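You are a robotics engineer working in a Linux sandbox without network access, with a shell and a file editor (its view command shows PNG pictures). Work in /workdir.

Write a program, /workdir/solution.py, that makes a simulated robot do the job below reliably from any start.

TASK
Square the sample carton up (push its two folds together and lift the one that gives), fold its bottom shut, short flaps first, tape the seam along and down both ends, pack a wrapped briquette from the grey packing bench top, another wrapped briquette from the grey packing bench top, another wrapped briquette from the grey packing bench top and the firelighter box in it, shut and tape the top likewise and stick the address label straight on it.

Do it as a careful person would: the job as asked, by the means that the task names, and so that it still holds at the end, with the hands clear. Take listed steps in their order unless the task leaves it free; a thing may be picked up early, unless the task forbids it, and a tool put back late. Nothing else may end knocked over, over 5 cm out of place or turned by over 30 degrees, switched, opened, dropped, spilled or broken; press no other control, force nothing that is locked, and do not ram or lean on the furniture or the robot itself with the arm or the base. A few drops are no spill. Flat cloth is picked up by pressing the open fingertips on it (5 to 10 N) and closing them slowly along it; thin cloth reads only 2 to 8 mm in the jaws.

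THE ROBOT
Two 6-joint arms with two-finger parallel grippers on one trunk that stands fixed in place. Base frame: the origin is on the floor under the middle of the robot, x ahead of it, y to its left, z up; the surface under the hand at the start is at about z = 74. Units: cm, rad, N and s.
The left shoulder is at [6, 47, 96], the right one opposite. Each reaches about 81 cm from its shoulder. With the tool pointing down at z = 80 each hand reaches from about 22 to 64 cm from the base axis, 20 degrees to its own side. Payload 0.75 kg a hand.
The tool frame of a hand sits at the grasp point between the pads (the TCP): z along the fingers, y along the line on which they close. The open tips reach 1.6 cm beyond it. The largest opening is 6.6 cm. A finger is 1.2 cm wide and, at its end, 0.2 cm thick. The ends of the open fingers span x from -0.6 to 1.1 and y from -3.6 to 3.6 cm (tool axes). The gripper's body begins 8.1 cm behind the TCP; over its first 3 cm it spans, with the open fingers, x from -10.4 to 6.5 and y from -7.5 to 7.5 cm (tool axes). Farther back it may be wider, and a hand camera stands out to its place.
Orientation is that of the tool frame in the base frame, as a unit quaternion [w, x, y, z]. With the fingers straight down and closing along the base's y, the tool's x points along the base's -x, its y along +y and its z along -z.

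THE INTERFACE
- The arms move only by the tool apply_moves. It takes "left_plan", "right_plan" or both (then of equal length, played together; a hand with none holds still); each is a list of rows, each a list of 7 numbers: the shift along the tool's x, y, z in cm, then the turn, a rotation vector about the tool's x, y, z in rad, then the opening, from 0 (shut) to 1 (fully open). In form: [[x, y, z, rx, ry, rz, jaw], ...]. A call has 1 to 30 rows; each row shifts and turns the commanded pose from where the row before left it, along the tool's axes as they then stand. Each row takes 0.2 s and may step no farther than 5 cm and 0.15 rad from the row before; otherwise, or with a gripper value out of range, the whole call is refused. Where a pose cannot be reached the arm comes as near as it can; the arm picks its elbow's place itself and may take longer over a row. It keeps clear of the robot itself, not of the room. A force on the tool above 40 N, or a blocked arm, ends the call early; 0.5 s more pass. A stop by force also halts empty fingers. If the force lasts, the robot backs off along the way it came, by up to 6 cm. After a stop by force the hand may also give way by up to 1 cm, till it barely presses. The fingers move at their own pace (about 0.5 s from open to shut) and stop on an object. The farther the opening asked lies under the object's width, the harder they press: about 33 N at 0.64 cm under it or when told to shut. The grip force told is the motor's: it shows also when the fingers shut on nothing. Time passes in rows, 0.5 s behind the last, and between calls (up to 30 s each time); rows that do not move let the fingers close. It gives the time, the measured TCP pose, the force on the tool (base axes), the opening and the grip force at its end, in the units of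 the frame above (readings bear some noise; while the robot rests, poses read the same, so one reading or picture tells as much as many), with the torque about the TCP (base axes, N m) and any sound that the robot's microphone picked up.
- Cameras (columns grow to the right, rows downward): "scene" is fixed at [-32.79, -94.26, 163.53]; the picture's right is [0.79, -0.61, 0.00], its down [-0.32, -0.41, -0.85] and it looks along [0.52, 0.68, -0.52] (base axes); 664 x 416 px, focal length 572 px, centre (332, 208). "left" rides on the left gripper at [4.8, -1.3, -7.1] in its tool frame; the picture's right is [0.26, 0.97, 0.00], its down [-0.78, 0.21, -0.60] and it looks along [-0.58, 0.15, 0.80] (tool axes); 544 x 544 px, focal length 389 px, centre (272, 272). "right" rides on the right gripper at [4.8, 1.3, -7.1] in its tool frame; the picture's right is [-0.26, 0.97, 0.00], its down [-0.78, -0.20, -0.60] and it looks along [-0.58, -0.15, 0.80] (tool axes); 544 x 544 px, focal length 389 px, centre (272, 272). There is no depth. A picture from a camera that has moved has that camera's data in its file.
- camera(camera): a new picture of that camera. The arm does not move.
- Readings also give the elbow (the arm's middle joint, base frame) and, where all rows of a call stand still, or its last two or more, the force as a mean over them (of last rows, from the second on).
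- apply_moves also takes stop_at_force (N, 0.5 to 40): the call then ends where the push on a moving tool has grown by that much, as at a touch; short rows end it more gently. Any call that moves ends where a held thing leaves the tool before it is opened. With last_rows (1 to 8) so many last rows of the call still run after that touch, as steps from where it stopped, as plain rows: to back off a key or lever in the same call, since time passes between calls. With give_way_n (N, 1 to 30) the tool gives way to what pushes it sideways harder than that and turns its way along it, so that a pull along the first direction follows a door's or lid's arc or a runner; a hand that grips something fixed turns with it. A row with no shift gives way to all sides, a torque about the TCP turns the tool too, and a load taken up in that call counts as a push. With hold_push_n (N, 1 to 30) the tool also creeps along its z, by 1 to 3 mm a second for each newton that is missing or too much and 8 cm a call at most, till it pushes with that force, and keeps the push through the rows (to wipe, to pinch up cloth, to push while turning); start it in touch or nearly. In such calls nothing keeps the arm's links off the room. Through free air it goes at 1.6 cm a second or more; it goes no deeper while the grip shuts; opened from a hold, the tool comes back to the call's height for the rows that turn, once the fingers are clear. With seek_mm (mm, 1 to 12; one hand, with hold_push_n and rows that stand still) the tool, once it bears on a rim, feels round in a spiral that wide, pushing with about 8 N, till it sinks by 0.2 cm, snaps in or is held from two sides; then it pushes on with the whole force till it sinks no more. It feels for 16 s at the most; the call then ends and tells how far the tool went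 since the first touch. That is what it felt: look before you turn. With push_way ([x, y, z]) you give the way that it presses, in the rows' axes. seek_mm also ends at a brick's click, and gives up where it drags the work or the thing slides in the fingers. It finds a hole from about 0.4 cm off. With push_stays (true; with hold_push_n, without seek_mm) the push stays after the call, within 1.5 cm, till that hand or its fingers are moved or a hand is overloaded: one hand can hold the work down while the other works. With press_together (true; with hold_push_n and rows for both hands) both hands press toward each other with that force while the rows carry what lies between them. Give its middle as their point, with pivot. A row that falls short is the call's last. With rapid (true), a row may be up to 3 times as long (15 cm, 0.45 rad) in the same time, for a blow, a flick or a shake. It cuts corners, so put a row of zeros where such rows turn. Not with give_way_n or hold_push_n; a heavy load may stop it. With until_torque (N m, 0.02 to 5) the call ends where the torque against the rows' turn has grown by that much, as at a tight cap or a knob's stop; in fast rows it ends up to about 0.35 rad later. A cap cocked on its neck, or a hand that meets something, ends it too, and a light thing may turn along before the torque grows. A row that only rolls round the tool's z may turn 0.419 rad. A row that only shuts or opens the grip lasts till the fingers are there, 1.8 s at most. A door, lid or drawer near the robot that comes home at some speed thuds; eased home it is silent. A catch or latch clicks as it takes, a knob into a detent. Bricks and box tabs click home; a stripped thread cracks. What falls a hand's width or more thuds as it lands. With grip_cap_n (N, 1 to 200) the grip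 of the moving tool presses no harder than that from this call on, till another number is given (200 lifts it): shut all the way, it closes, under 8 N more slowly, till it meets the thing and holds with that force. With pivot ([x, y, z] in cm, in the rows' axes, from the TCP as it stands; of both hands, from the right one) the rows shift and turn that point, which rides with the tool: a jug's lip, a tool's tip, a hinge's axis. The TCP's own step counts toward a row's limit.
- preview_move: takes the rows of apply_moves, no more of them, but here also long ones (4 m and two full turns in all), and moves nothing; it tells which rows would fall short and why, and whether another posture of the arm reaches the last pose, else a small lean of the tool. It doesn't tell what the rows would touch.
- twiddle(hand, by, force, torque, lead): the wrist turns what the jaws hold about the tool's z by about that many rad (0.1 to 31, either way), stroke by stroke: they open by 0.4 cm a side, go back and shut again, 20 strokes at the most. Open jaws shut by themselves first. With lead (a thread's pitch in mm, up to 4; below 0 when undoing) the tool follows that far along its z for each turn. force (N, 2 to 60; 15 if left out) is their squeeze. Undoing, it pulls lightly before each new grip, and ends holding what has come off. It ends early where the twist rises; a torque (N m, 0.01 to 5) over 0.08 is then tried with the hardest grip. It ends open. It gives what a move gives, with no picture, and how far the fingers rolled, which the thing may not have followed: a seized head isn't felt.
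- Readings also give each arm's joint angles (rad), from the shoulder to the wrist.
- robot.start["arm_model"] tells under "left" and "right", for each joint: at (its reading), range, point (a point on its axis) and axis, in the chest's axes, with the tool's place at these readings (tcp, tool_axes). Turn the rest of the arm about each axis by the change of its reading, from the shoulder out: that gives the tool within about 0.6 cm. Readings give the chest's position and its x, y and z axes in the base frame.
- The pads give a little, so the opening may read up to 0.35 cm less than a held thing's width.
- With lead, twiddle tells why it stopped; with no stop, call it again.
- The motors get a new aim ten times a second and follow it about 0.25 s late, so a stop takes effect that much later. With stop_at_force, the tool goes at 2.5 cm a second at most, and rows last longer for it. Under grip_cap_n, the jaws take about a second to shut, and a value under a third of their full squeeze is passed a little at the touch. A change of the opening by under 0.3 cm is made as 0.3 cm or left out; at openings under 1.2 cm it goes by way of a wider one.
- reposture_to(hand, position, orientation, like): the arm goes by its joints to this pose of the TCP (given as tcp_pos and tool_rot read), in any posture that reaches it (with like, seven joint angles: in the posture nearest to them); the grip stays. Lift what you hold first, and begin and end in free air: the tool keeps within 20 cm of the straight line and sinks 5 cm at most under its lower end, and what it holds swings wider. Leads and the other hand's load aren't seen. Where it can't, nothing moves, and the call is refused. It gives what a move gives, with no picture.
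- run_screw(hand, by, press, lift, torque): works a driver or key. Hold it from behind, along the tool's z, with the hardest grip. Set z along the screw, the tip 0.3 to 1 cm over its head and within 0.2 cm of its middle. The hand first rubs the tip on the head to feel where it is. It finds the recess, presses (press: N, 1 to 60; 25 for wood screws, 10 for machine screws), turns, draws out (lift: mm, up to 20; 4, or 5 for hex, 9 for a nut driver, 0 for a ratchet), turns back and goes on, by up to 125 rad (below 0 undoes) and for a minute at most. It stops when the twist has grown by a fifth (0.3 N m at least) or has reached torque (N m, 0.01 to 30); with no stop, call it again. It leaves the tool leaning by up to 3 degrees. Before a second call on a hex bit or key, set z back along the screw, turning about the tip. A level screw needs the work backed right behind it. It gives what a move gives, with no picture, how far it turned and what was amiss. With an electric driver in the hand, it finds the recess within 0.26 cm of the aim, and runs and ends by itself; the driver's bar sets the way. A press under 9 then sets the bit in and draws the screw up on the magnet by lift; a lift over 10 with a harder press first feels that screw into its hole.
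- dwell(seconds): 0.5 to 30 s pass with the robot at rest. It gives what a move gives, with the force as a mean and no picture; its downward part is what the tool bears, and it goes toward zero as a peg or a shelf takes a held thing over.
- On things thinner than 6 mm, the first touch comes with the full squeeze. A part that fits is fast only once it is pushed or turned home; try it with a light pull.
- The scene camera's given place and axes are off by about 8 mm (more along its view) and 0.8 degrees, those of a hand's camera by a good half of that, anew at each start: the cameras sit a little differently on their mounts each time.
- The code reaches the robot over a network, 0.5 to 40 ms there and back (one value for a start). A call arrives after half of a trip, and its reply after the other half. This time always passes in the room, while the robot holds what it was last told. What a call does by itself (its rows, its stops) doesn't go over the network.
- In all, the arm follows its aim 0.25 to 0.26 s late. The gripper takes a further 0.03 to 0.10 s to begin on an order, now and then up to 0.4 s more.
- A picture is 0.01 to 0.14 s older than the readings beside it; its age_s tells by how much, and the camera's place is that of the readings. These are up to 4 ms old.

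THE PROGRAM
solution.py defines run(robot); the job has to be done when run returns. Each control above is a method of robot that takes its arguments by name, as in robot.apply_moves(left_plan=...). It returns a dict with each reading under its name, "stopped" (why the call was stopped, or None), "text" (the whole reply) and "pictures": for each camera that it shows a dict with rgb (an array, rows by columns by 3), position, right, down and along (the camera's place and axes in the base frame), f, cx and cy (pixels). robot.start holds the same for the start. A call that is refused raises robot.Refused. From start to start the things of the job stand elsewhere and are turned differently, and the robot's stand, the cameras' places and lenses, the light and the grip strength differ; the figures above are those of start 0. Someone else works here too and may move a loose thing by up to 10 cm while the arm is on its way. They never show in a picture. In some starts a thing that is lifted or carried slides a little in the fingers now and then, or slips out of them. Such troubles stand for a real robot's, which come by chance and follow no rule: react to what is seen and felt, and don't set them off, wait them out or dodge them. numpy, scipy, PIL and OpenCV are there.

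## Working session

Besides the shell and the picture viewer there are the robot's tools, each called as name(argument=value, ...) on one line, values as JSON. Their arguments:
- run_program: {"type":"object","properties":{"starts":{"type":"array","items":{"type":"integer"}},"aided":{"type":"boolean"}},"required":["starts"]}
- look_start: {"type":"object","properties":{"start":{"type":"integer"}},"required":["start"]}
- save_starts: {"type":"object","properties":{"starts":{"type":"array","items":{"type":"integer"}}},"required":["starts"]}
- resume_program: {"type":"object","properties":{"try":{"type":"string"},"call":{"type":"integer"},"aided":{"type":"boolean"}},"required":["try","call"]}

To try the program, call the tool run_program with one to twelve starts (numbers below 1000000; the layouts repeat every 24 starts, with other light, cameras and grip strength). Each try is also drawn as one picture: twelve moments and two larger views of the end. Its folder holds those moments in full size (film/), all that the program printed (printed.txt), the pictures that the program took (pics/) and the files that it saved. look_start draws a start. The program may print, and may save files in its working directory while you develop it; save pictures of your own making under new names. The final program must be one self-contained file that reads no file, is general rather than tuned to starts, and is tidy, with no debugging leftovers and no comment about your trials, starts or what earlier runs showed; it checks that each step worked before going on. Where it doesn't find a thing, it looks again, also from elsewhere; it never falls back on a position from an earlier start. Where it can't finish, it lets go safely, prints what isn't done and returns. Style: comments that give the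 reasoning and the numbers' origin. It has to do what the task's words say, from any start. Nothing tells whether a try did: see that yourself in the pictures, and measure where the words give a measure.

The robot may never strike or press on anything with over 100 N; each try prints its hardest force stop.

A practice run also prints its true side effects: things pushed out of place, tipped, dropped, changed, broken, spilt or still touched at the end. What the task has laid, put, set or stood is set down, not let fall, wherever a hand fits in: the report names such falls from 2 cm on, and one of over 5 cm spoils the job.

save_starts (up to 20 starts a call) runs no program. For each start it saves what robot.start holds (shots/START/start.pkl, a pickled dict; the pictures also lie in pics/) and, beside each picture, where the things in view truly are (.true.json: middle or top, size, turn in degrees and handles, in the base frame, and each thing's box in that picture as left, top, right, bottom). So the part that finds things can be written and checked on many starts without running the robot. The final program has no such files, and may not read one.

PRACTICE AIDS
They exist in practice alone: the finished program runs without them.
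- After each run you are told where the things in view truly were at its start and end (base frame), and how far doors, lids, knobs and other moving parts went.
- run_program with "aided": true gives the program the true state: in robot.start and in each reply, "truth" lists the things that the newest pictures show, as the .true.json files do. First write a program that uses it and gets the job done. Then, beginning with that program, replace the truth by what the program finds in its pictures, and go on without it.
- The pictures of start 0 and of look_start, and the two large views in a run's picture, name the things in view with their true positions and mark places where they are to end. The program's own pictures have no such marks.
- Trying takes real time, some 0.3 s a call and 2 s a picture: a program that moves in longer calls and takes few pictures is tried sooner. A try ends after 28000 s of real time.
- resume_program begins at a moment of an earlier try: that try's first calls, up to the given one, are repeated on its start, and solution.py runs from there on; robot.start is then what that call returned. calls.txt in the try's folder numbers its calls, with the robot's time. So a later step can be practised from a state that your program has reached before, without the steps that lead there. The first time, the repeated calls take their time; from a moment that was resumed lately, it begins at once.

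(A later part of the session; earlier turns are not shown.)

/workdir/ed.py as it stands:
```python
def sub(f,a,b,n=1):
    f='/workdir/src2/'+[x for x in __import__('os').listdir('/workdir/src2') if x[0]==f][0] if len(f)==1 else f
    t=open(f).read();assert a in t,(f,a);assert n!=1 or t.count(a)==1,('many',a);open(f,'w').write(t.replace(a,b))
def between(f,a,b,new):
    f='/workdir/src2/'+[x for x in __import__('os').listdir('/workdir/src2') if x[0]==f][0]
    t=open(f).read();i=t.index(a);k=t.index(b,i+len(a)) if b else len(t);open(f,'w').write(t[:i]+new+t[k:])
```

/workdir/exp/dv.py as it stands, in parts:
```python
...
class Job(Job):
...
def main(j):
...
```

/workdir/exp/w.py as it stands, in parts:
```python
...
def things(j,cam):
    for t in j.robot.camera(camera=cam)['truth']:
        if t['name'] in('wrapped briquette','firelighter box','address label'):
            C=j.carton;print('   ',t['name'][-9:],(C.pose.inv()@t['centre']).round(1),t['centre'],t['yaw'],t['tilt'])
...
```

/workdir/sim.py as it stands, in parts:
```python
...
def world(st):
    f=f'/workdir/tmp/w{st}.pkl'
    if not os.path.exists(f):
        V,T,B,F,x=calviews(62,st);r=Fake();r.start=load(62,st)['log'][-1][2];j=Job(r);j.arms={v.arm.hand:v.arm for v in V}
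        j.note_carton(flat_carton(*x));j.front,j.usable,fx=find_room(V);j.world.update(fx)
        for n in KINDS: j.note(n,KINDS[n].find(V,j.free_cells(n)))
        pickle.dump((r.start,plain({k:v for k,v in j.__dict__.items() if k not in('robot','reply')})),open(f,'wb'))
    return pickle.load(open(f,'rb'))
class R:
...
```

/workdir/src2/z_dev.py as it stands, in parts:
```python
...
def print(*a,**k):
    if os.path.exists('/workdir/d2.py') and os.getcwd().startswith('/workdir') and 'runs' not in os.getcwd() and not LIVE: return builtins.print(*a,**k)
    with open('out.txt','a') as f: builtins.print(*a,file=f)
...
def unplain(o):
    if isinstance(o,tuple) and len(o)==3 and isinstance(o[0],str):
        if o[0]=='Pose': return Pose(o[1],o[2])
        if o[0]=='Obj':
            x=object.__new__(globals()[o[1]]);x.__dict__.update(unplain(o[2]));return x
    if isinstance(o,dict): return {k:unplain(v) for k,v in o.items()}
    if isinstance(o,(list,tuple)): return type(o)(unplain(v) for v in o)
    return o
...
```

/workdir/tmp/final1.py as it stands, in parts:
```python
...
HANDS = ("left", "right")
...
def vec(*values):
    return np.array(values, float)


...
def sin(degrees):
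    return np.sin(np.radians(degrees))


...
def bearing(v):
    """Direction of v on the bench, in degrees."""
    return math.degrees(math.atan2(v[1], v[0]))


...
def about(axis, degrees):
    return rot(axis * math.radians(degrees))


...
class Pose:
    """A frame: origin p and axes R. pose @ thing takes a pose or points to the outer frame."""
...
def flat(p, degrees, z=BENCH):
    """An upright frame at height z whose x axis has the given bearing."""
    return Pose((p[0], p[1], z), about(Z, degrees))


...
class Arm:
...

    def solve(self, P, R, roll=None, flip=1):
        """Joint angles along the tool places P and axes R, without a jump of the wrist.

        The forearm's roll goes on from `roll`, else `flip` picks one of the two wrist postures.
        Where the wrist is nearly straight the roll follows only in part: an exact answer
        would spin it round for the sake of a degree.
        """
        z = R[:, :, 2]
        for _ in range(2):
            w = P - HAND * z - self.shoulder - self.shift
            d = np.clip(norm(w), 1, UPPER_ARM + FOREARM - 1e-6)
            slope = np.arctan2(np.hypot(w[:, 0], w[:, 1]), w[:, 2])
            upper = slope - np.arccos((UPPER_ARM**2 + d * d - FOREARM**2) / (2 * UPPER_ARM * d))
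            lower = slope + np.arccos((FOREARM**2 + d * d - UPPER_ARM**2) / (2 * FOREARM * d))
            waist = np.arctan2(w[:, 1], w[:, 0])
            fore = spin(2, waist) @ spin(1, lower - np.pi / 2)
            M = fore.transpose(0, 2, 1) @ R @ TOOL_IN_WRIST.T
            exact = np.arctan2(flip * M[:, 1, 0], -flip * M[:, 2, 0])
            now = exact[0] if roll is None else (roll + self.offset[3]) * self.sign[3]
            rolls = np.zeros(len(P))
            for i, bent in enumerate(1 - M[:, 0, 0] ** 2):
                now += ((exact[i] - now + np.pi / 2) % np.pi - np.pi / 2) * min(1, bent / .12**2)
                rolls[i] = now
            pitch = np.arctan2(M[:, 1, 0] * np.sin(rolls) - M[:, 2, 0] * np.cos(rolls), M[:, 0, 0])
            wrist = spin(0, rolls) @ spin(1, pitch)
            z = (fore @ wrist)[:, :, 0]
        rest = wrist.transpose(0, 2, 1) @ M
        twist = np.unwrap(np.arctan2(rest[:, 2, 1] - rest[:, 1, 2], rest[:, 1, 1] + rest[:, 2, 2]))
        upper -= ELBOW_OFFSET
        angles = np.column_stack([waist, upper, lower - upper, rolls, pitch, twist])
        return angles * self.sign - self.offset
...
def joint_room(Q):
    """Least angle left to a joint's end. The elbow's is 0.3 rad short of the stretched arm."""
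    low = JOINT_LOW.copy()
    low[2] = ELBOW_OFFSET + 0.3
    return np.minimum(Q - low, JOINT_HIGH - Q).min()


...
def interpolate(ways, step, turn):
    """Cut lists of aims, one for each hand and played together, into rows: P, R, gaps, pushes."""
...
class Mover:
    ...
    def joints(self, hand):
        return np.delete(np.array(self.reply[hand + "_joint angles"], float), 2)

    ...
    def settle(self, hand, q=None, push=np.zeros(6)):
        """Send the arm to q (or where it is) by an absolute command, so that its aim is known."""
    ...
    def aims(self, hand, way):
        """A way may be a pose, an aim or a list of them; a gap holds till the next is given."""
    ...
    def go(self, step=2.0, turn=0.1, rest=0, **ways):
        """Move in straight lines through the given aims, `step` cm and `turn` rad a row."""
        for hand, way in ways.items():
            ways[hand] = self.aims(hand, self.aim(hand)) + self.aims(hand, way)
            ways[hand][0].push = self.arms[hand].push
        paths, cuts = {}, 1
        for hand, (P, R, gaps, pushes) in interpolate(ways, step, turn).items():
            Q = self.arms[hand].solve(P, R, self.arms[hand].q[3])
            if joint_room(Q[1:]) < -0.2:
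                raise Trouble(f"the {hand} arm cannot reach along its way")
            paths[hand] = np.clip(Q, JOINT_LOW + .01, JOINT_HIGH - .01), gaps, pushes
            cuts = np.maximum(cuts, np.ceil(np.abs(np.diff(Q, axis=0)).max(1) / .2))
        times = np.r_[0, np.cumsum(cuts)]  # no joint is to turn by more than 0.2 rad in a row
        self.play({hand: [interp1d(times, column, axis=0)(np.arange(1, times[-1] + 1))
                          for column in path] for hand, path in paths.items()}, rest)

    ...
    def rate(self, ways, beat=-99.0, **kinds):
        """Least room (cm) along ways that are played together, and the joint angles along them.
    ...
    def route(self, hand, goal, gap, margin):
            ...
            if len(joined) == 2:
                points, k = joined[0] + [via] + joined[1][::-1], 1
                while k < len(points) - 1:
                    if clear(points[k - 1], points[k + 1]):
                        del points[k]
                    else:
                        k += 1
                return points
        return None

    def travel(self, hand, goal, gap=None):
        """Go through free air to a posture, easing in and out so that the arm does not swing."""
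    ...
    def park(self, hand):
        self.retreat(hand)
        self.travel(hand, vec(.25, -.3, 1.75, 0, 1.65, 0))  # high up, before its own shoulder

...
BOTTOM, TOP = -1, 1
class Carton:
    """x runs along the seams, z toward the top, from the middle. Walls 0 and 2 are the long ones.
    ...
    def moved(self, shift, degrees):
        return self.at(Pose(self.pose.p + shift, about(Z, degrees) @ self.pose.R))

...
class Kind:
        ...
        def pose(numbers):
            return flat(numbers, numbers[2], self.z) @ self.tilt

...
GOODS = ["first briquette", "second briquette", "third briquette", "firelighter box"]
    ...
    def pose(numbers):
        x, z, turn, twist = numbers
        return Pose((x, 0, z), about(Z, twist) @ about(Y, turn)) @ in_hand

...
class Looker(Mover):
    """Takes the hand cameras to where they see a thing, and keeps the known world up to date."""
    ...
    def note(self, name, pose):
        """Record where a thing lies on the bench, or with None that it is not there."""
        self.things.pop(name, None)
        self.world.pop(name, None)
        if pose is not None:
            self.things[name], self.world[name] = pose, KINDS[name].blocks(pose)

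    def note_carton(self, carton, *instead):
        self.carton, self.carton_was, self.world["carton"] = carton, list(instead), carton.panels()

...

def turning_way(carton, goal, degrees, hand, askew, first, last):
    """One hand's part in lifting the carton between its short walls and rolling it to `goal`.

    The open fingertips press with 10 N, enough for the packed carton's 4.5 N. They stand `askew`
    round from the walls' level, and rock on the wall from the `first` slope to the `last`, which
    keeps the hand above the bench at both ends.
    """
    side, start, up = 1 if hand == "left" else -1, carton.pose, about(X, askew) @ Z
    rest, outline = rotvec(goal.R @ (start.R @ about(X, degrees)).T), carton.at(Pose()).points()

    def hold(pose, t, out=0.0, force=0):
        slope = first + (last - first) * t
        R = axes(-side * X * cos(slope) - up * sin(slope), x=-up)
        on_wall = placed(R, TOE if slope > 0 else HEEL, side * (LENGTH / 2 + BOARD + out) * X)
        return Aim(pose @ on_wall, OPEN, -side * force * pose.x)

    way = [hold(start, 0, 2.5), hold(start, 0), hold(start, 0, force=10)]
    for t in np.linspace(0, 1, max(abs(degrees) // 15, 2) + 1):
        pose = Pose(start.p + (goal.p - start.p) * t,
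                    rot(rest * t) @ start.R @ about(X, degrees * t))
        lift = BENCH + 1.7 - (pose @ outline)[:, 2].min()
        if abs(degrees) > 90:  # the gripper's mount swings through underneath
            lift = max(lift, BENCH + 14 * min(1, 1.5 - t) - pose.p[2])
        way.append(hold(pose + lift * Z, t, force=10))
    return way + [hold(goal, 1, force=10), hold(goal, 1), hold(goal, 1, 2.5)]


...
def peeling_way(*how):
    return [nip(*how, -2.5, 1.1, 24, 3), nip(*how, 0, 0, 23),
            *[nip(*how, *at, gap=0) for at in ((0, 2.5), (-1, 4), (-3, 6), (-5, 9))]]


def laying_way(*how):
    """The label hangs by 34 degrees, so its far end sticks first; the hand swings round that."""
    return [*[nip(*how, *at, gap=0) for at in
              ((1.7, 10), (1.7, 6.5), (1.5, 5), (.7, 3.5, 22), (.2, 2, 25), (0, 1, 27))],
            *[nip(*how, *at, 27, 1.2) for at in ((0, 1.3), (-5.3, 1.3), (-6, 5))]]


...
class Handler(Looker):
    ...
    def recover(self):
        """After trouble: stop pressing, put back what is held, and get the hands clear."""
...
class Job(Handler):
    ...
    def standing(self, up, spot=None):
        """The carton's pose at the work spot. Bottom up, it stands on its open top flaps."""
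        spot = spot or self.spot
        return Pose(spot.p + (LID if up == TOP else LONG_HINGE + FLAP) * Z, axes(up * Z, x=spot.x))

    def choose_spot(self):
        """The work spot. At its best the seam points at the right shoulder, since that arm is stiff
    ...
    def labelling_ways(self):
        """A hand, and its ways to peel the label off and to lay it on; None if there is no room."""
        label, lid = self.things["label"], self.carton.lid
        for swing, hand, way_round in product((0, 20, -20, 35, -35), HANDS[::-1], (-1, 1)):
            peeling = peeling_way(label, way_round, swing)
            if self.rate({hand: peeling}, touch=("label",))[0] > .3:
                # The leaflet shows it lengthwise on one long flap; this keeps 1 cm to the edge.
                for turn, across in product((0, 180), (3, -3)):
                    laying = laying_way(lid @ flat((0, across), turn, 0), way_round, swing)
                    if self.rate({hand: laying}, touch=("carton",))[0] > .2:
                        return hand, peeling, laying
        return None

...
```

View /workdir/runs/104_start201/film.png

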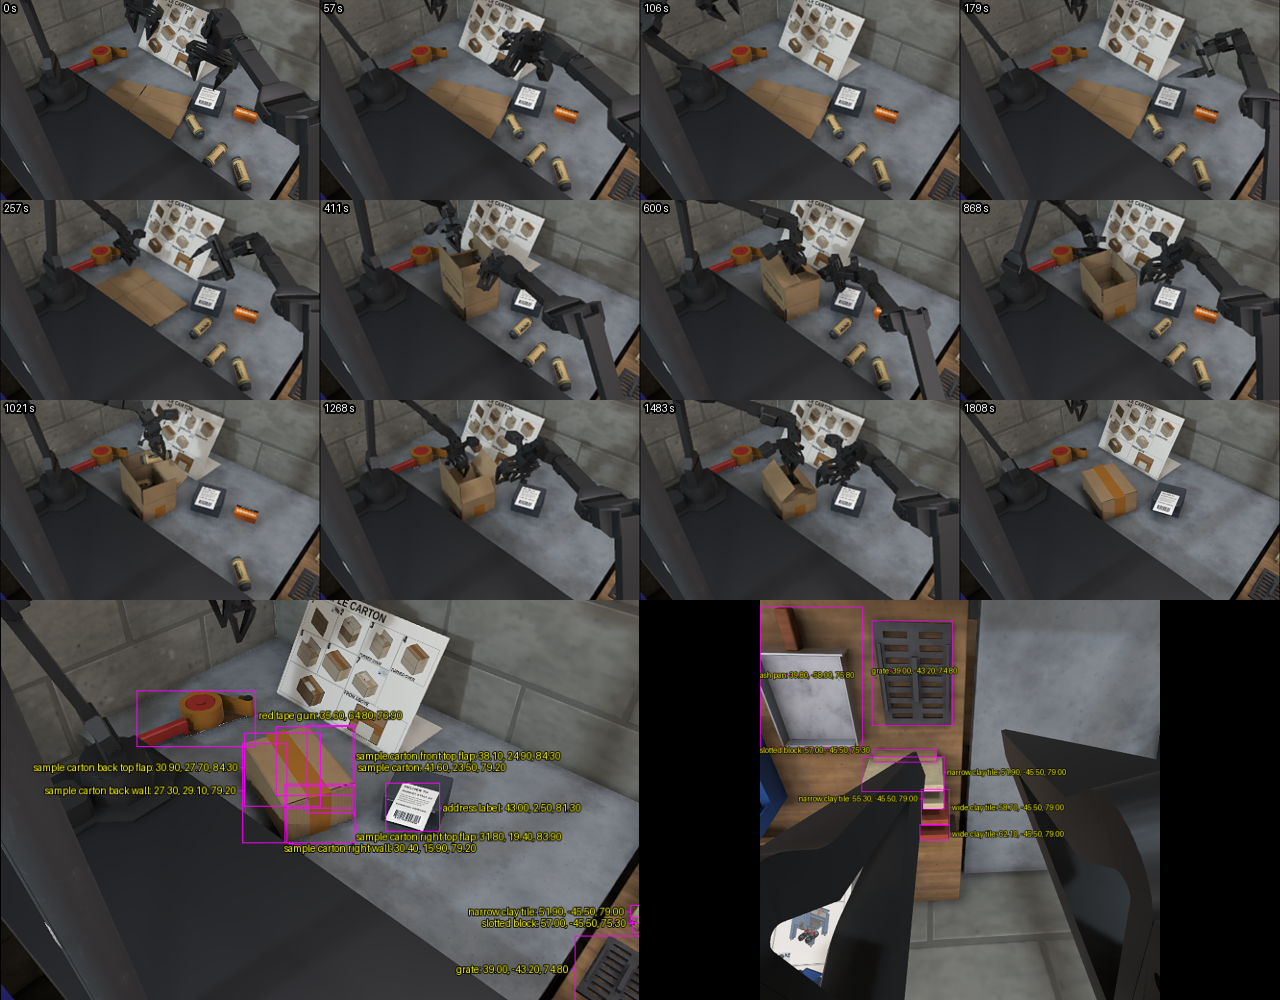

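```bash
cd /workdir; cat sim.py; cat d2.py; cat src2/z_dev.py | head -80
```

```text
# ideal-robot, ideal-perception dry run of the plans: sim.py START...
exec(open('/workdir/d2.py').read())
import os,time
def world(st):
    f=f'/workdir/tmp/w{st}.pkl'
    if not os.path.exists(f):
        V,T,B,F,x=calviews(62,st);r=Fake();r.start=load(62,st)['log'][-1][2];j=Job(r);j.arms={v.arm.hand:v.arm for v in V}
        j.note_carton(flat_carton(*x));j.front,j.usable,fx=find_room(V);j.world.update(fx)
        for n in KINDS: j.note(n,KINDS[n].find(V,j.free_cells(n)))
        pickle.dump((r.start,plain({k:v for k,v in j.__dict__.items() if k not in('robot','reply')})),open(f,'wb'))
    return pickle.load(open(f,'rb'))
class R:
    class Refused(Exception): pass
    n=0;states={};h=0
    def any(s,**kw):
        o=dict(s.start);o['stopped']=None;s.n+=1;o['left_gripper_force']=33-11*(int(st)%2);s.h=hash((s.h,repr([np.round(np.array(v)+1e-9,3).tolist() for v in kw.values() if not isinstance(v,str)])))
        for h,a in j.arms.items():
            o[h+'_joint angles']=np.insert(a.q,2,0);o[h+'_finger_gap']=KINDS[j.held[h][0]].width if h in j.held else a.gap
            for row in kw.get(h+'_plan',[]): assert np.linalg.norm(row[:3])<=5 and np.linalg.norm(row[3:6])<=.15 and 0<=row[6]<=1,row
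        return o
    apply_moves=dwell=reposture_to=any
class Ideal(Job):
    def shoot(s,hand): return type("V",(),dict(mask=lambda *a,**k:0,leave_out_right_of=lambda *a:0))()
    def see(s,name,hand): p=s.things[name].p;s.look(hand,p,p+27*Z+8*unit(s.arms[hand].shoulder-p))
    def see_carton(s): return Looker.see_carton(s)
    def attempt(s,what,step,*a):
        t=time.time()
        try: step(*a)
        except Trouble as e: print('FAIL',what,e,reason(e));return False
        if time.time()-t>8: print('   slow',what,round(time.time()-t))
        return True
    def drag(s,g): a=s.carton.pose;super().drag(g);b=s.carton.pose;print('   drag',fl([*a.p[:2],bearing(a.x)]),fl([*b.p[:2],bearing(b.x)]))
    def shift(s,n,*a): p=s.things[n].p;super().shift(n,*a);P=s.things[n];print('   shift',n[:5],fl(p[:2]),fl([*P.p[:2],bearing(P.x)]))
    def choose_spot(s): super().choose_spot();print('   spot',f1([*s.spot.p[:2],bearing(s.spot.x)]))
swing_flaps=lambda v,g:g;fit_carton=lambda v,g:(g,1);fit_held_gun=lambda v,t,g:g;taped=lambda *a:True;shows_tape=lambda *a:0
Kind.refine=lambda s,v,p,d:(flat(p,d,s.z),1)
STUCK_LABEL.find=lambda *a:j.carton.lid@flat((0,3),0,0)
ALLWHY=int(os.environ.get('W',0));Ideal.loud=int(os.environ.get('L',0));UPTO=int(os.environ.get('U',99))
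for st in sys.argv[1:]:
    print('#### start',st);r=R();r.start,S=world(int(st));j=Ideal(r);j.__dict__.update(unplain(S));j.k=1;main(j);print('END hash',r.h%10**6)
import glob,pickle,sys,json
from PIL import Image,ImageDraw
for _f in sorted(glob.glob('/workdir/src2/*.py'))+['/workdir/exp/dv.py']: exec(compile(open(_f).read(),_f,'exec'))
def load(run,st='*'):
    return pickle.load(open(glob.glob(f'/workdir/runs/{int(run):03d}_start{st}')[0]+'/log.pkl','rb'))
def sheet(ims,cols,name='a.png',scale=1.,labels=None):
    ims=[cv2.resize(np.ascontiguousarray(i),None,fx=scale,fy=scale,interpolation=cv2.INTER_AREA if scale<1 else cv2.INTER_CUBIC) for i in ims]
    h=max(i.shape[0] for i in ims);w=max(i.shape[1] for i in ims);S=np.zeros((h*-(-len(ims)//cols),w*cols,3),np.uint8)
    for k,i in enumerate(ims):
        if i.ndim==2: i=np.dstack([i]*3)
        if labels: cv2.putText(i,str(labels[k]),(3,14),0,.5,(0,255,0),1)
        S[k//cols*h:k//cols*h+i.shape[0],k%cols*w:k%cols*w+i.shape[1]]=i
    Image.fromarray(S).save('/workdir/tmp/'+name)
class Fake:
    class Refused(Exception): pass
def jobat(run,call,st='*'):
    L=load(run,st);r=Fake();r.start=[x[2] for x in L['log'] if x[0]<=call][-1]
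    j=object.__new__(globals().get('Job',Mover));Mover.__init__(j,r);j.__dict__.update(unplain(L['states'][call]));return j
def mkviews(run,st,j=None,sel=None):
    L=load(run,st);V=[]
    arms=j.arms if j else unplain(L['states'][max(L['states'])])['arms']
    for p in L['pics']:
        h=p['cam']
        if h=='scene' or (sel and not sel(p)): continue
        r=p['read'];q=lambda h:np.delete(r[h+'_joint angles'],2);o=OTHER[h]
        if arms[h].camera is None: arms[h].camera=arms[h].tool(q(h),False).inv()@Pose(p['position'],axes(p['along'],x=p['right']))
        v=View(p,arms[h],q(h),r[h+'_finger_gap'],arms[o].spheres(q(o),r[o+'_finger_gap']));v.truth=p['truth'];v.n=p['n'];v.pic=p;V.append(v)
    return V
def masked(v):
    im=v.rgb.copy();im[cv2.morphologyEx(v.free,cv2.MORPH_GRADIENT,np.ones((3,3)))>0]=(0,255,0);return np.clip(im,0,255).astype(np.uint8)
def prep(V):
    arms=[[v.arm for v in V if v.arm.hand==h][0] for h in HANDS]
    for a in arms:
        a.mount=a.camera;T=np.hstack([v.tones()[:2,v.free>0][:,::50] for v in V[:6] if v.arm is a]);a.cast=np.median(T[:,T[0]<np.median(T[0])],1)
    return arms
def truths(V):
    T={};B={}
    for v in V:
        for t in v.truth or []:
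            if t['name']=='wrapped briquette': B[tuple(t['centre'])]=t
            else: T[t['name'].replace('sample carton ','')]=t
    return T,list(B.values())
def draw(v,solids,im=None,col=(255,0,255)):
    im=masked(v) if im is None else im
    for s in solids: cv2.polylines(im,[cv2.convexHull(np.int32((v.project(s)*8).round()))],True,col,1,cv2.LINE_AA,3)
    return im
def calviews(run,st):
    import os
    f=f'/workdir/tmp/cv{run}_{st}.pkl';V=mkviews(run,st);arms=prep(V)
    for v in V:
        T=Pose(v.pic['position'],axes(v.pic['along'],x=v.pic['right']))@v.arm.mount.inv();v.q=v.arm.solve(T.p[None],T.R[None],v.q[3])[0];v.place()
    if os.path.exists(f):
        A,x=pickle.load(open(f,'rb'))
        for a,b in zip(arms,unplain(A)): a.__dict__.update(b.__dict__)
        for v in V: v.place();v.mask()
    else:
        x=calibrate(arms,V,find_flat_carton(V[:6]))[0];pickle.dump((plain(arms),x),open(f,'wb'))
    T,B=truths(V);C=truecarton(T);F=flat(x[:2],x[2],0)@flat(C.pose.p,bearing(C.pose.x),0).inv()
    return V,T,B,F,x[:3]
def ortho(V,frame,a,b,res=.1):
    us,vs=np.meshgrid(np.arange(-a,a,res),np.arange(b,-b,-res));P=frame@np.stack([us,vs,us*0],-1)
    def q(v):
        u=v.project(P[::10,::10]).astype(np.float32);return cv2.remap(v.free,u,None,cv2.INTER_NEAREST).mean()+unit(v.pose.p-frame.p)[2]*.7
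    v=max(V,key=q);u=v.project(P).astype(np.float32);t=v.tones();t[2]-=np.median(t[2][v.free>0]);t[:2]-=v.arm.cast[:,None,None]
    return cv2.remap(v.rgb,u,None,cv2.INTER_LINEAR).astype(np.uint8),cv2.remap(np.float32(t.transpose(1,2,0).copy()),u,None,cv2.INTER_LINEAR),us,vs
def plan_view(j,extra=(),s=4):
    im=np.full((150*s,80*s,3),255,np.uint8);P=lambda p:np.int32(np.c_[(p[:,0]-10)*s,(95-p[:,1])*s])
    for x in range(20,90,10): cv2.line(im,((x-10)*s,0),((x-10)*s,150*s),(225,)*3);cv2.putText(im,str(x),((x-10)*s,150*s-3),0,.3,(0,0,0))
    for y in range(-50,100,10): cv2.line(im,(0,(95-y)*s),(80*s,(95-y)*s),(225,)*3);cv2.putText(im,str(y),(0,(95-y)*s),0,.3,(0,0,0))
    cv2.line(im,(int((j.front-10)*s),0),(int((j.front-10)*s),150*s),(0,150,0))
    for n,B in list(j.world.items())+[('x',extra)]:
        if n in('bench','robot'): continue
        for b in B: cv2.polylines(im,[cv2.convexHull(P(corners_of(b)))],True,(200,120,0) if n=='carton' else (255,0,255) if n=='x' else (0,0,0))
    return im
def pv(p,S):
    arms=unplain(S['arms']);h=p['cam'];r=p['read'];q=lambda h:np.delete(r[h+'_joint angles'],2);o=OTHER[h];a=arms[h]
    T=camera_pose(p)@a.mount.inv();Q=Arm(h).solve(T.p[None],T.R[None],q(h)[3])[0]
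    v=View(p,a,Q,r[h+'_finger_gap'],arms[o].spheres(q(o),r[o+'_finger_gap']));v.truth=p['truth'] or [];v.n=p['n'];v.S=S;v.k=S['k'] or 0;v.raw=p['rgb'];return v
def batch(run,sts='*'):
    for f in sorted(glob.glob(f'/workdir/tmp/P{run}_{sts}.pkl')): yield f.split('_')[-1][:-4],pickle.load(open(f,'rb'))


# ---- development hooks (never part of the final file)
import pickle, time, copy, itertools, functools
np.set_printoptions(precision=2, suppress=True, linewidth=170)
import builtins,os
def print(*a,**k):
    if os.path.exists('/workdir/d2.py') and os.getcwd().startswith('/workdir') and 'runs' not in os.getcwd() and not LIVE: return builtins.print(*a,**k)
    with open('out.txt','a') as f: builtins.print(*a,file=f)
LIVE=[];Arm.steepest=90
def plain(o):
    if isinstance(o,Pose): return ('Pose',o.p,o.R)
    if type(o).__name__ in globals() and hasattr(o,'__dict__') and type(o).__module__==Pose.__module__: return ('Obj',type(o).__name__,plain(o.__dict__))
    if isinstance(o,dict): return {k:plain(v) for k,v in o.items()}
    if isinstance(o,(list,tuple)): return type(o)(plain(v) for v in o)
    return copy.deepcopy(o)
def unplain(o):
    if isinstance(o,tuple) and len(o)==3 and isinstance(o[0],str):
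        if o[0]=='Pose': return Pose(o[1],o[2])
        if o[0]=='Obj':
            x=object.__new__(globals()[o[1]]);x.__dict__.update(unplain(o[2]));return x
    if isinstance(o,dict): return {k:unplain(v) for k,v in o.items()}
    if isinstance(o,(list,tuple)): return type(o)(unplain(v) for v in o)
    return o
class Spy:
    def __init__(s,robot):
        s._r=robot;s.start=robot.start;s.Refused=robot.Refused;s.n=0;s.log=[];s.pics=[];s.states={};s.job=None;s.truth={};s.verbose=True
        s.take(robot.start)
    def take(s,r):
        s.fresh={}
        for t in r.get('truth') or []: s.fresh.setdefault(t['name'].replace('sample carton ',''),t)
        s.truth.update(s.fresh)
    def __getattr__(s,name):
        def call(**kw):
            r=getattr(s._r,name)(**kw);s.n+=1;j=s.job
            s.states[s.n]=plain({k:v for k,v in j.__dict__.items() if k not in("roll_gun",'robot','reply','views','shots')})
            if name=='camera':
                pic=dict(r['pictures'][kw['camera']]);s.take(r)
                pic.update(cam=kw['camera'],n=s.n,truth=r.get('truth'),read={k:v for k,v in j.reply.items() if k not in('pictures','truth','text','arm_model')});s.pics.append(pic)
            else:
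                s.log.append((s.n,name,{k:v for k,v in r.items() if k not in('pictures','truth','text')}))
                extra={k:v for k,v in r.items() if not k.startswith(('left_','right_','chest')) and k not in('t','text','truth','pictures','stopped') and 'allow' not in k and 'stop' not in k}
                for h in HANDS:
                    if h+'_plan' in kw and (s.verbose or r['stopped'] or extra):
                        a=j.arms[h];m=a.tool(np.delete(r[h+'_joint angles'],2));c=a.tool()
                        print(f'#{s.n} {h[0]}',c.p.round(1),'d',(m.p-c.p).round(1),'r%.1f'%np.degrees(norm(rotvec(m.R.T@c.R))),'F',np.round(r[h+'_ft_force']),'g',r[h+'_finger_gap'],(r['stopped'] or '')[:90],extra or '')
                if name=='reposture_to' and s.n>2: print(f'#{s.n} reposture',kw['hand'],np.array(j.reply[kw['hand']+'_joint angles'])-kw['like'])
            return r
        return call
def angles(j,*cams):
    s=j.robot;T={}
    for c in cams: s.camera(camera=c);T.update(s.fresh)
    if not cams: T=s.fresh
    s.last=T
    d={''.join(w[0] for w in k.split()[:2]):t['now'] for k,t in T.items() if 'now' in t}
    w=d.pop('bw',None);w=None if w is None else round(180-w,1);w=d.pop('lw',w);w=d.pop('rw',w)
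    print('   #%d wall'%s.n,w,' '.join(f'{k}={v:.0f}' for k,v in sorted(d.items(),key=lambda kv:kv[0][::-1])),*[(t.get('centre',t.get('top')),t.get('yaw'),t.get('tilt')) for k,t in T.items() if k in('sample carton',)])
STATE=None
def run(robot):
    LIVE.append(1);spy=Spy(robot);j=spy.job=globals().get('Job',Mover)(spy)
    try:
        if STATE:
            spy.n=STATE[0];j.__dict__.update(unplain(STATE[1]))
            if 'left_tcp_pos' not in j.reply: j.reply=spy.dwell(seconds=.5)
        main(j)
    except BaseException:
        import traceback;print(traceback.format_exc());raise
    finally: pickle.dump(dict(log=spy.log,pics=spy.pics,states=spy.states),open('log.pkl','wb'))
def usecal(j,st=18):
    C={18:(([.12,.1,-.3,.07,.72,2.3],[.14,.03,-.18]),([.39,.06,.18,-1.08,-.07,1.4],[.13,-.1,-.18]))}[st]
    for h,c in zip(HANDS,C): j.arms[h].offset=np.radians(c[0]);j.arms[h].shift=vec(*c[1])
```

```bash
cd /workdir; cat exp/dv.py | cut -c1-220; cat > fz.py <<'E'
# fuzzed dry run: fz.py SEED0 SEED1
src=open('/workdir/sim.py').read().split("for st in sys.argv")[0];exec(src)
WS=[24,25,26,27,28,53,30,31,56,33,58,59,60,61,39,64,65,67,44,69,70,71,86,90,105]
class Fuzz(Ideal):
    drag=Job.drag;shift=Job.shift;choose_spot=Job.choose_spot
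    def see_carton(s):
        c=s.carton
        if c.skew>9: s.carton=c.moved(vec(*G.normal(0,.45,2),0),G.normal(0,1.8))
        else: s.carton=c.moved(vec(*G.normal(0,.2,2),0),G.normal(0,.5))
        return Looker.see_carton(s)
    def attempt(s,what,step,*a):
        for n in range(5):
            s.slack=min(.4*n,1)
            try: step(*a);return True
            except Trouble as e:
                print('  trouble',what,':',e)
                try: s.recover()
                except Trouble as e: print('  recover',e)
        print('FAIL',what);return False
for seed in (range(int(sys.argv[1]),int(sys.argv[2])) if len(sys.argv)==3 else map(int,sys.argv[1].split(','))):
    st=WS[seed%25];G=np.random.default_rng(seed)
    print('#### seed',seed,'layout',st%24);r=R();r.start,S=world(st);j=Fuzz(r);j.__dict__.update(unplain(S));j.k=1
    for a in j.arms.values(): a.offset=np.radians(G.normal(0,[.4,.15,.2,1.2,.6,1.8]))
    for n,p in list(j.things.items()): j.note(n,flat(p.p+vec(*G.normal(0,.2,2),0),bearing(p.x)+G.normal(0,.7),p.p[2]))
    try: main(j)
    except Exception as e:
        import traceback;print('FAIL',traceback.format_exc()[-600:])
    sys.stdout.flush()
E
(timeout 560 ./py fz.py 0 25 > tmp/f1 2>&1 & timeout 560 ./py fz.py 25 50 > tmp/f2 2>&1; wait); grep -c "####" tmp/f1 tmp/f2; cat tmp/f1 tmp/f2 | grep -E "####|trouble|FAIL|recover" | paste -sd' ' | sed 's/####/\n/g' | grep -E "trouble|FAIL" | cut -c1-400
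```

```text
NAMES=('front','left','back','right')
def truecarton(T,old=None):
    sk=[T[k]['now'] if k!='back wall' else 180-T[k]['now'] for k in('left wall','right wall','back wall') if k in T]
    C=Carton(Pose(),np.mean(sk) if sk else old.skew if old else 90);A=[];B=[];DA=[];DB=[]
    for i,k in enumerate(NAMES):
        f=C.wall(i)[0];w=T.get(k+' wall' if i else 'sample carton')
        if w: A.append(f.p-.15*f.y);B.append(w['centre'])
        if w and i: DA.append(-Z);DB.append(w['axis'])
        for e,n in((BOTTOM,'bottom'),(TOP,'top')):
            t=T.get(f'{k} {n} flap');C.flaps[e][i]=t['now'] if t else np.nan
            if t: g=C.flap(e,i);A+=[g.p-.15*f.y,g.p-.15*f.y+3.8*g.z];B+=[t['pivot'],t['centre']];DA.append(-g.x);DB.append(t['axis'])
    A=np.array(A);B=np.array(B,float)
    R=Rotation.align_vectors(np.vstack([B-B.mean(0),5*np.array(DB)]),np.vstack([A-A.mean(0),5*np.array(DA)]))[0].as_matrix()
    C.pose=Pose(B.mean(0)-R@A.mean(0),R);return C
def why(j,ways,touch=(),ignore=(),poke=()):
    rows=interpolate({h:j.aims(h,w) for h,w in ways.items()},2.5,.2);H={};out='';paths=j.rate(ways,99)[1]
    for h,(P,R,g,_) in rows.items():
        Q=paths[h];low=JOINT_LOW.copy();low[2]=ELBOW_OFFSET+.3;m=np.minimum(Q-low,JOINT_HIGH-Q);k=np.unravel_index(m.argmin(),m.shape)
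        out+=f' {h[0]}/{len(Q)}:'+(f' joint{k[1]} r{k[0]} {20*m.min():.1f};' if m.min()<.05 else '')+(f' wrist {wrist_room(Q):.1f};' if wrist_room(Q)<1 else '');c,r=H[h]=j.hull(h,Q,g)
        for n,b in j.world.items():
            if n in ignore: continue
            d=box_distance(c,b)-r
            if n=='robot': d[:,:ARM]-=1.7
            if n in touch: d[:,:FINGERS]=99;d[:,FINGERS+len(BODY)+9:]=99
            if n in poke: d[:,[0,len(FINGER)]]=99
            k=np.unravel_index(d.argmin(),d.shape)
            if d.min()<1: out+=f' {n} r{k[0]} s{k[1]} {d.min():.1f};'
    if len(H)==2:
        (c,r),(c2,r2)=H['left'],H['right'];d=norm(c[:,:,None]-c2[:,None])-r[:,None]-r2-1;k=np.unravel_index(d.argmin(),d.shape)
        if d.min()<1: out+=f' apart {[int(v) for v in k]} {d.min():.1f}'
    return out
ALLWHY=0
def reason(e):
    tb=e.__traceback__;o=' <'
    while tb:
        f=tb.tb_frame;o+=f' {f.f_code.co_name}';L=f.f_locals
        if f.f_code.co_name=='go' and 'Q' in L and 'cannot reach' in str(e):
            Q=L['Q'];low=JOINT_LOW.copy();low[2]=ELBOW_OFFSET+.1;m=np.minimum(Q-low,JOINT_HIGH-Q);k=np.unravel_index(m.argmin(),m.shape);o+=f' joint{k[1]}={Q[k]:.2f} r{k[0]}/{len(Q)}'
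        if f.f_code.co_name=='roll': o+=str(L['track'][-1])
        tb=tb.tb_next
    return o+'>'
def fl(v): return '['+' '.join('%.0f'%x for x in v)+']'
def f1(v): return '['+' '.join('%.1f'%x for x in v)+']'
class Job(Job):
    k=0;loud=1
    def shoot(s,hand):
        v=super().shoot(hand);s.robot.acc={**s.robot.__dict__.get('acc',{}),**s.robot.fresh};return v
    def choose(s,what,options,make,*a,**kw):
        options=list(options);kinds={k:v for k,v in kw.items() if k in('touch','poke','ignore')};quiet=what=='look' or GOODS[0] in kw.get('ignore',())
        try: o=super().choose(what,options,make,*a,**kw)
        except Trouble:
            if ALLWHY and what!='look':
                for o in options[:ALLWHY]: print('     ',[x for x in o if not isinstance(x,Aim)],why(s,make(*o),**kinds))
            if not quiet and options: o=max(options,key=lambda o:s.rate(make(*o),**kinds)[0]);print('  NO ROOM',what,[x for x in o if not isinstance(x,Aim)],why(s,make(*o),**kinds))
            raise
        r=0 if quiet else s.rate(make(*o),**kinds)[0]
        if not quiet and (s.loud>1 or s.loud and r<-.3): print('  ',what,[x for x in o if not isinstance(x,Aim)],'%.1f'%r,why(s,make(*o),**kinds))
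        return o
    def attempt(s,what,step,*a):
        def wrapped(*a):
            try: return step(*a)
            except (Trouble,s.robot.Refused) as e: print('  !!',f'#{s.robot.n}',reason(e));raise
        return super().attempt(what,wrapped,*a)
    def see_carton(s):
        s.robot.acc={}
        try: return super().see_carton()
        finally:
            C=s.carton;t=''
            if any('flap' in k for k in s.robot.acc):
                T=truecarton(s.robot.acc,C);t='err '+f1([*(C.pose.p-T.pose.p),bearing(C.pose.x)-bearing(T.pose.x)])+' true %.0f '%T.skew+fl(T.flaps[C.up or 1])+(' TILT %.2f'%T.pose.z[2] if .02<abs(T.pose.z[2])<.999 else 
            if s.loud: print(f'  #{s.robot.n} carton',f1([*C.pose.p[:2],bearing(C.pose.x)]),'%.0f'%C.skew,fl(C.flaps[C.up or 1]),'sh %.2f'%LAST[0],t)
    def see(s,name,hand):
        super().see(name,hand);P=s.things[name];key={'tape gun':'red tape gun','label':'address label'}.get(name,name if 'box' in name else 'wrapped briquette')
        T=[t for t in (s.robot.pics[-1]['truth'] or []) if t['name']==key] if s.robot.pics else [];e=''
        if T: t=min(T,key=lambda t:norm(P.p-t['centre']));e='err '+f1([*(P.p-t.get('handles',[t['centre']])[0])[:2],(bearing(P.x)-t['yaw']+45)%90-45])
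        if s.loud: print(f'  #{s.robot.n} {name}',f1([*P.p[:2],bearing(P.x)]),e)
    def stuck_label(s):
        r=super().stuck_label()
        if r: q=s.carton.lid.inv()@r;print(f'  #{s.robot.n} LABEL',f1([*q.p[:2],(bearing(q.x)+90)%180-90]))
        return r
LAST=[0]
_fc=fit_carton
def fit_carton(v,g):
    r=_fc(v,g);k=id(v[-1]);LAST[:]=[max(r[1],LAST[0]) if LAST[-1] is v[-1] else r[1],v[-1]];return r
_fg=fit_held_gun
def fit_held_gun(v,t,g):
    r=_fg(v,t,g);N=GUN_HOLD.pose.inv();r and print('   in hand',f1(r@GUN_ROLLER-N@GUN_ROLLER),f1(np.degrees(rotvec(r.R@N.R.T))));return r
UPTO=99;VERB=()
def main(j):
    S=j.steps()
    while j.k<min(len(S),UPTO):
        s=j.robot;s.verbose=j.k in VERB;s.states[s.n]=plain({k:v for k,v in j.__dict__.items() if k not in('robot','reply')})
        if j.loud: print(f'== {j.k} {S[j.k][0]} @{s.n} t={j.reply["t"]}')
        if not j.attempt(*S[j.k]): print('GAVE UP');break
        j.k+=1
    if j.gun_home and UPTO>50: j.attempt('gun',j.return_gun)
    j.attempt('finish',j.finish)
    print('END',j.robot.n,j.reply['t'])
def trace(j,lid,tag=''):
    s=j.robot;s.camera(camera='scene');T=s.fresh;o=f'#{s.n} {tag}'
    t=T.get('red tape gun')
    if t and 'left' in j.held:
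        W=j.where('left');a,b=W.inv()@t['handles'][0],W.inv()@t['centre'];N=GUN_HOLD.pose.inv()
        R=Rotation.align_vectors([b-a],[N.R@vec(9.34,1.7,0)])[0].as_matrix();G=lid.inv()@W@Pose(a,R@N.R)
        o+=' roller '+f1(G@GUN_ROLLER-1.15*Z)+' tilt %.0f'%np.degrees(np.arctan2(-G.x[0],-G.x[2]))+' inh '+f1(np.degrees(rotvec(R)))
    if any('flap' in k for k in T):
        C=truecarton(T,j.carton);o+=' C '+f1([*(lid.inv()@C.lid.p),bearing(C.pose.x)-bearing(lid.x)])+fl(C.flaps[C.up or 1])
    print(o,'F',fl(np.array(j.reply['left_ft_force'])@lid.R),'g%.2f'%j.opening('left'),j.heard)
def traced(cls):
    class T(cls):
        def go(s,step=2.,turn=.1,rest=0,**w):
            if s.k in TRACE and list(w)==['left'] and 'left' in s.held and s.arms['right'].push.any() and isinstance(w['left'],list):
                heard='';lid=s.carton.lid
                for a in w['left']:
                    super().go(step,turn,rest,left=[a]);heard+=s.heard;G=lid.inv()@a.pose@s.held['left'][1].pose.inv()
                    trace(s,lid,f1((G@GUN_ROLLER-1.15*Z)[::2])+fl((a.push[:3]@lid.R)[::2]))
                s.heard=heard
            else: super().go(step,turn,rest,**w)
    return T
TRACE=();Job=traced(Job)
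tmp/f1:25
tmp/f2:25
 seed 16 layout 17   trouble fold the top's long flaps : there is no room to fold a long flap   trouble fold the top's long flaps : there is no room to fold a long flap 
 seed 24 layout 9   trouble turn the carton over and open its top : there is no room to lift the carton   trouble turn the carton over and open its top : there is no room to lift the carton   trouble turn the carton over and open its top : there is no room to lift the carton   trouble turn the carton over and open its top : there is no room to lift the carton   trouble turn the carton over and ope
 seed 36 layout 11   trouble turn the carton over and open its top : the right arm cannot reach along its way 
 seed 49 layout 9   trouble tape the top : there is no room to hold the carton
```

```bash
cd /workdir; grep -A6 "seed 24 " tmp/f1 | cut -c1-260; grep -A3 "seed 16 " tmp/f1 | cut -c1-260;  grep -A3 "seed 49 " tmp/f2 | cut -c1-260
cat > tmp/fl.py <<'E'
exec(open('/workdir/fz.py').read().split("for seed in")[0])
bad=0
for seed in range(int(sys.argv[1]),int(sys.argv[2])):
    st=WS[seed%25] if len(sys.argv)>3 else (33,105)[seed%2];G=np.random.default_rng(seed)
    r=R();r.start,S=world(st);j=Fuzz(r);j.__dict__.update(unplain(S));j.k=1
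    for a in j.arms.values(): a.offset=np.radians(G.normal(0,[.4,.15,.2,1.2,.6,1.8]))
    for n,p in list(j.things.items()): j.note(n,None if n in GOODS else flat(p.p+vec(*G.normal(0,.2,2),0),bearing(p.x)+G.normal(0,.7),p.p[2]))
    j.choose_spot();c=Carton(j.standing(TOP),90);c.flaps[1][:]=c.flaps[-1][:]=90;j.note_carton(c.moved(vec(*G.normal(0,1,2),0),G.normal(0,2)))
    for h in HANDS: j.arms[h].q=j.joints(h);j.settle(h);j.park(h)
    if not j.attempt('label %d'%seed,j.label): bad+=1
print('bad',bad)
E
./py tmp/fl.py 0 60 | uniq -c | cut -c1-200 | tail -20
```

```text
#### seed 24 layout 9
  NO ROOM lift the carton [(20, -40, 40), (0, -40, 40)]  l/39: r/39: wrist 0.6; robot r15 s12 -1.3;
  trouble turn the carton over and open its top : there is no room to lift the carton
  NO ROOM lift the carton [(20, -40, 40), (20, -40, 50)]  l/39: r/39: wrist 0.9; robot r16 s12 -1.5;
  trouble turn the carton over and open its top : there is no room to lift the carton
  NO ROOM lift the carton [(20, -40, 40), (45, -50, 40)]  l/39: r/39: wrist 0.8; robot r18 s12 -2.1; third briquette r38 s12 0.5;
  trouble turn the carton over and open its top : there is no room to lift the carton
#### seed 16 layout 17
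  NO ROOM fold a long flap [20, 180]  l/16: joint2 r0 -3.2; r/16: apart [10, 17, 12] -0.4
  trouble fold the top's long flaps : there is no room to fold a long flap
  NO ROOM fold a long flap [0, 0]  l/16: joint2 r0 -6.1; r/16: apart [9, 12, 12] -2.3
#### seed 49 layout 9
  NO ROOM hold the carton [-8, 32, 57, -25]  r/10: joint2 r0 -1.3; kept free r2 s19 -0.7;
  trouble tape the top : there is no room to hold the carton
  #607 LABEL [0.0 3.0 0.0]
      1   #23 LABEL [0.0 3.0 0.0]
      5   trouble label 46 : the right arm cannot reach along its way
      1 FAIL label 46
      1   #23 LABEL [0.0 3.0 0.0]
      1   #22 LABEL [0.0 3.0 0.0]
      1   #23 LABEL [0.0 3.0 0.0]
      1   #22 LABEL [0.0 3.0 0.0]
      1   #24 LABEL [0.0 3.0 0.0]
      1   #21 LABEL [0.0 3.0 0.0]
      1   #23 LABEL [0.0 3.0 0.0]
      5   trouble label 54 : the right arm cannot reach along its way
      1 FAIL label 54
      5   trouble label 55 : the right arm cannot reach along its way
      1 FAIL label 55
      1   #21 LABEL [0.0 3.0 0.0]
      5   trouble label 57 : the right arm cannot reach along its way
      1 FAIL label 57
      1   #21 LABEL [0.0 3.0 0.0]
      1   #23 LABEL [0.0 3.0 0.0]
      1 bad 8
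```

```bash
cd /workdir; cat > tmp/fl2.py <<'E'
sys_argv=None
import sys;sys.argv=['x','54','55'];exec(open('/workdir/tmp/fl.py').read())
hand,pe,way=j.laying;room,paths=j.rate({hand:way},touch=('carton',));print(hand,room);print(paths[hand][:,3:].T)
P,Rr,*_=interpolate({hand:j.aims(hand,way)},.5,.1)[hand];print(j.arms[hand].solve(P,Rr,paths[hand][0,3])[::2,3:].T)
E
./py tmp/fl2.py | tail -14
```

```text
  trouble label 54 : the right arm cannot reach along its way
  trouble label 54 : the right arm cannot reach along its way
  trouble label 54 : the right arm cannot reach along its way
  trouble label 54 : the right arm cannot reach along its way
  trouble label 54 : the right arm cannot reach along its way
FAIL label 54
bad 1
right 0.6053042703131882
[[ 0.67  0.7   0.62  0.29  0.01 -0.07 -0.12 -0.17 -0.28 -0.34 -0.25 -0.29 -0.35]
 [ 0.06  0.03  0.   -0.05 -0.07 -0.03  0.    0.   -0.06 -0.11 -0.16 -0.14 -0.11]
 [-2.33 -2.36 -2.27 -1.94 -1.67 -1.59 -1.54 -1.49 -1.38 -1.33 -1.42 -1.38 -1.32]]
[[ 0.67  0.7   0.76  0.84  1.    1.44  2.12  2.46  2.56  2.52  2.46  2.4   2.38  2.51  2.77  2.85  2.89  2.87  2.85  2.82  2.78]
 [ 0.06  0.04  0.03  0.03  0.03  0.04  0.07  0.08  0.07  0.05  0.03  0.04  0.06  0.09  0.12  0.15  0.17  0.16  0.15  0.13  0.12]
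 [-2.33 -2.36 -2.42 -2.5  -2.67 -3.1  -3.78 -4.12 -4.22 -4.19 -4.12 -4.06 -4.04 -4.18 -4.44 -4.52 -4.56 -4.54 -4.52 -4.49 -4.45]]
```

```bash
cd /workdir; cat > tmp/e5.py <<'E'
from ed import *
sub('b','def solve(self, P, R, roll=None, flip=1):','def solve(self, P, R, roll=None, flip=1, straight=.12):')
sub('b','''        Where the wrist is nearly straight the roll follows only in part: an exact answer
        would spin it round for the sake of a degree.''','''        Where the wrist is bent by less than `straight` the roll follows only in part: an exact
        answer would spin it round for the sake of a degree.''')
sub('b','''                now += ((exact[i] - now + np.pi / 2) % np.pi - np.pi / 2) * min(1, bent / .12**2)
''','''                missing = (exact[i] - now + np.pi / 2) % np.pi - np.pi / 2
                now += missing * min(1, bent / straight**2)
''')
sub('c','''            if joint_room(Q[1:]) < -0.2:
''','''            if joint_room(Q[1:]) < -0.1:  # in small steps a straight wrist may still wind itself up
                Q = self.arms[hand].solve(P, R, self.arms[hand].q[3], straight=.3)
            if joint_room(Q[1:]) < -0.2:
''')
between('j','''        for swing, hand, way_round in product((0, 20''','''        return None

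    def push_aside''','''
        def clear(hand, way, thing, bend):
            room, paths = self.rate({hand: way}, touch=(thing,))
            return room > .25 and abs(paths[hand][:, 4]).min() >= bend

        # A nearly straight wrist steers the label less surely, so it is second choice.
        for bend, swing, hand, way_round in product((.15, 0), (0, 20, -20, 35, -35), HANDS[::-1],
                                                    (-1, 1)):
            peeling = peeling_way(label, way_round, swing)
            if clear(hand, peeling, "label", bend):
                # The leaflet shows it lengthwise on one long flap; this keeps 1 cm to the edge.
                for turn, across in product((0, 180), (3, -3)):
                    laying = laying_way(lid @ flat((0, across), turn, 0), way_round, swing)
                    if clear(hand, laying, "carton", bend):
                        return hand, peeling, laying
''')
sub('h','def turning_way(carton, goal, degrees, hand,','def turning_way(carton, goal, degrees, higher, hand,')
sub('h','''        way.append(hold(pose + lift * Z, t, force=10))''','''        way.append(hold(pose + (lift + higher * sin(180 * t)) * Z, t, force=10))''')
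E
PYTHONPATH=. python3 tmp/e5.py
cat > tmp/fl3.py <<'E'
exec(open('/workdir/fz.py').read().split("for seed in")[0])
import collections
cnt=collections.defaultdict(collections.Counter);none=collections.Counter()
for seed in range(int(sys.argv[1]),50,2):
    st=WS[seed%25];G=np.random.default_rng(seed)
    r=R();r.start,S=world(st);j=Fuzz(r);j.__dict__.update(unplain(S));j.k=1
    for n in GOODS: j.note(n,None)
    j.choose_spot();goal=j.standing(TOP)
    for h in HANDS: j.arms[h].q=j.joints(h)
    for deg in (-90,90):
        c=Carton(Pose(j.spot.p+7.8*Z,goal.R@about(X,-deg)),88);c.flaps[-1][:]=90;c=c.moved(-c.pose.z*G.uniform(0,7)+c.pose.x*G.normal(0,1),G.normal(0,6))
        for h in HANDS:
            ok=[o for o in product((0,30,-30,45,-45,60,-60,90,-90),(35,20,50),(20,5,-20,40)) if j.rate({h:turning_way(c,goal,deg,0,h,deg+o[0],*o[1:])},-.3,ignore=('carton',))[0]>-.3]
            cnt[deg,h].update(ok);none[deg,h]+=not ok
for k in cnt: print(k,none[k],cnt[k].most_common(12))
E
(./py tmp/fl3.py 0 > tmp/f1 & ./py tmp/fl.py 0 100 a | grep -v LABEL| uniq -c | cut -c1-200 | tail; wait); cat tmp/f1
```

```text
      1 bad 0
(-90, 'left') 3 [((30, 35, 40), 22), ((30, 50, 40), 22), ((30, 20, 40), 19), ((45, 50, 40), 16), ((45, 35, 40), 15), ((45, 20, 40), 15), ((45, 50, 20), 11), ((45, 35, 20), 10), ((45, 20, 20), 10), ((90, 20, 20), 9), ((90, 20, 40), 9), ((60, 20, 20), 7)]
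(-90, 'right') 7 [((90, 35, 40), 12), ((90, 20, 40), 9), ((90, 50, 40), 9), ((90, 35, 20), 9), ((90, 20, 20), 6), ((90, 50, 20), 5), ((60, 35, 40), 1), ((60, 20, 40), 1)]
(90, 'left') 1 [((-60, 50, 40), 24), ((-60, 35, 40), 23), ((-60, 35, 20), 22), ((-60, 20, 20), 22), ((-60, 20, 40), 22), ((-60, 50, 20), 22), ((-45, 35, 40), 9), ((-45, 50, 40), 9), ((-45, 35, 20), 9), ((-45, 20, 20), 9), ((-45, 50, 20), 9), ((-90, 50, 20), 8)]
(90, 'right') 5 [((-45, 35, 20), 20), ((-30, 50, 40), 16), ((-45, 50, 40), 16), ((-30, 20, 40), 14), ((-45, 20, 20), 12), ((-45, 35, 40), 11), ((-45, 20, 40), 10), ((-45, 50, 20), 10), ((-30, 35, 40), 10), ((-60, 50, 5), 8), ((-60, 50, 20), 7), ((-60, 20, 20), 6)]
```

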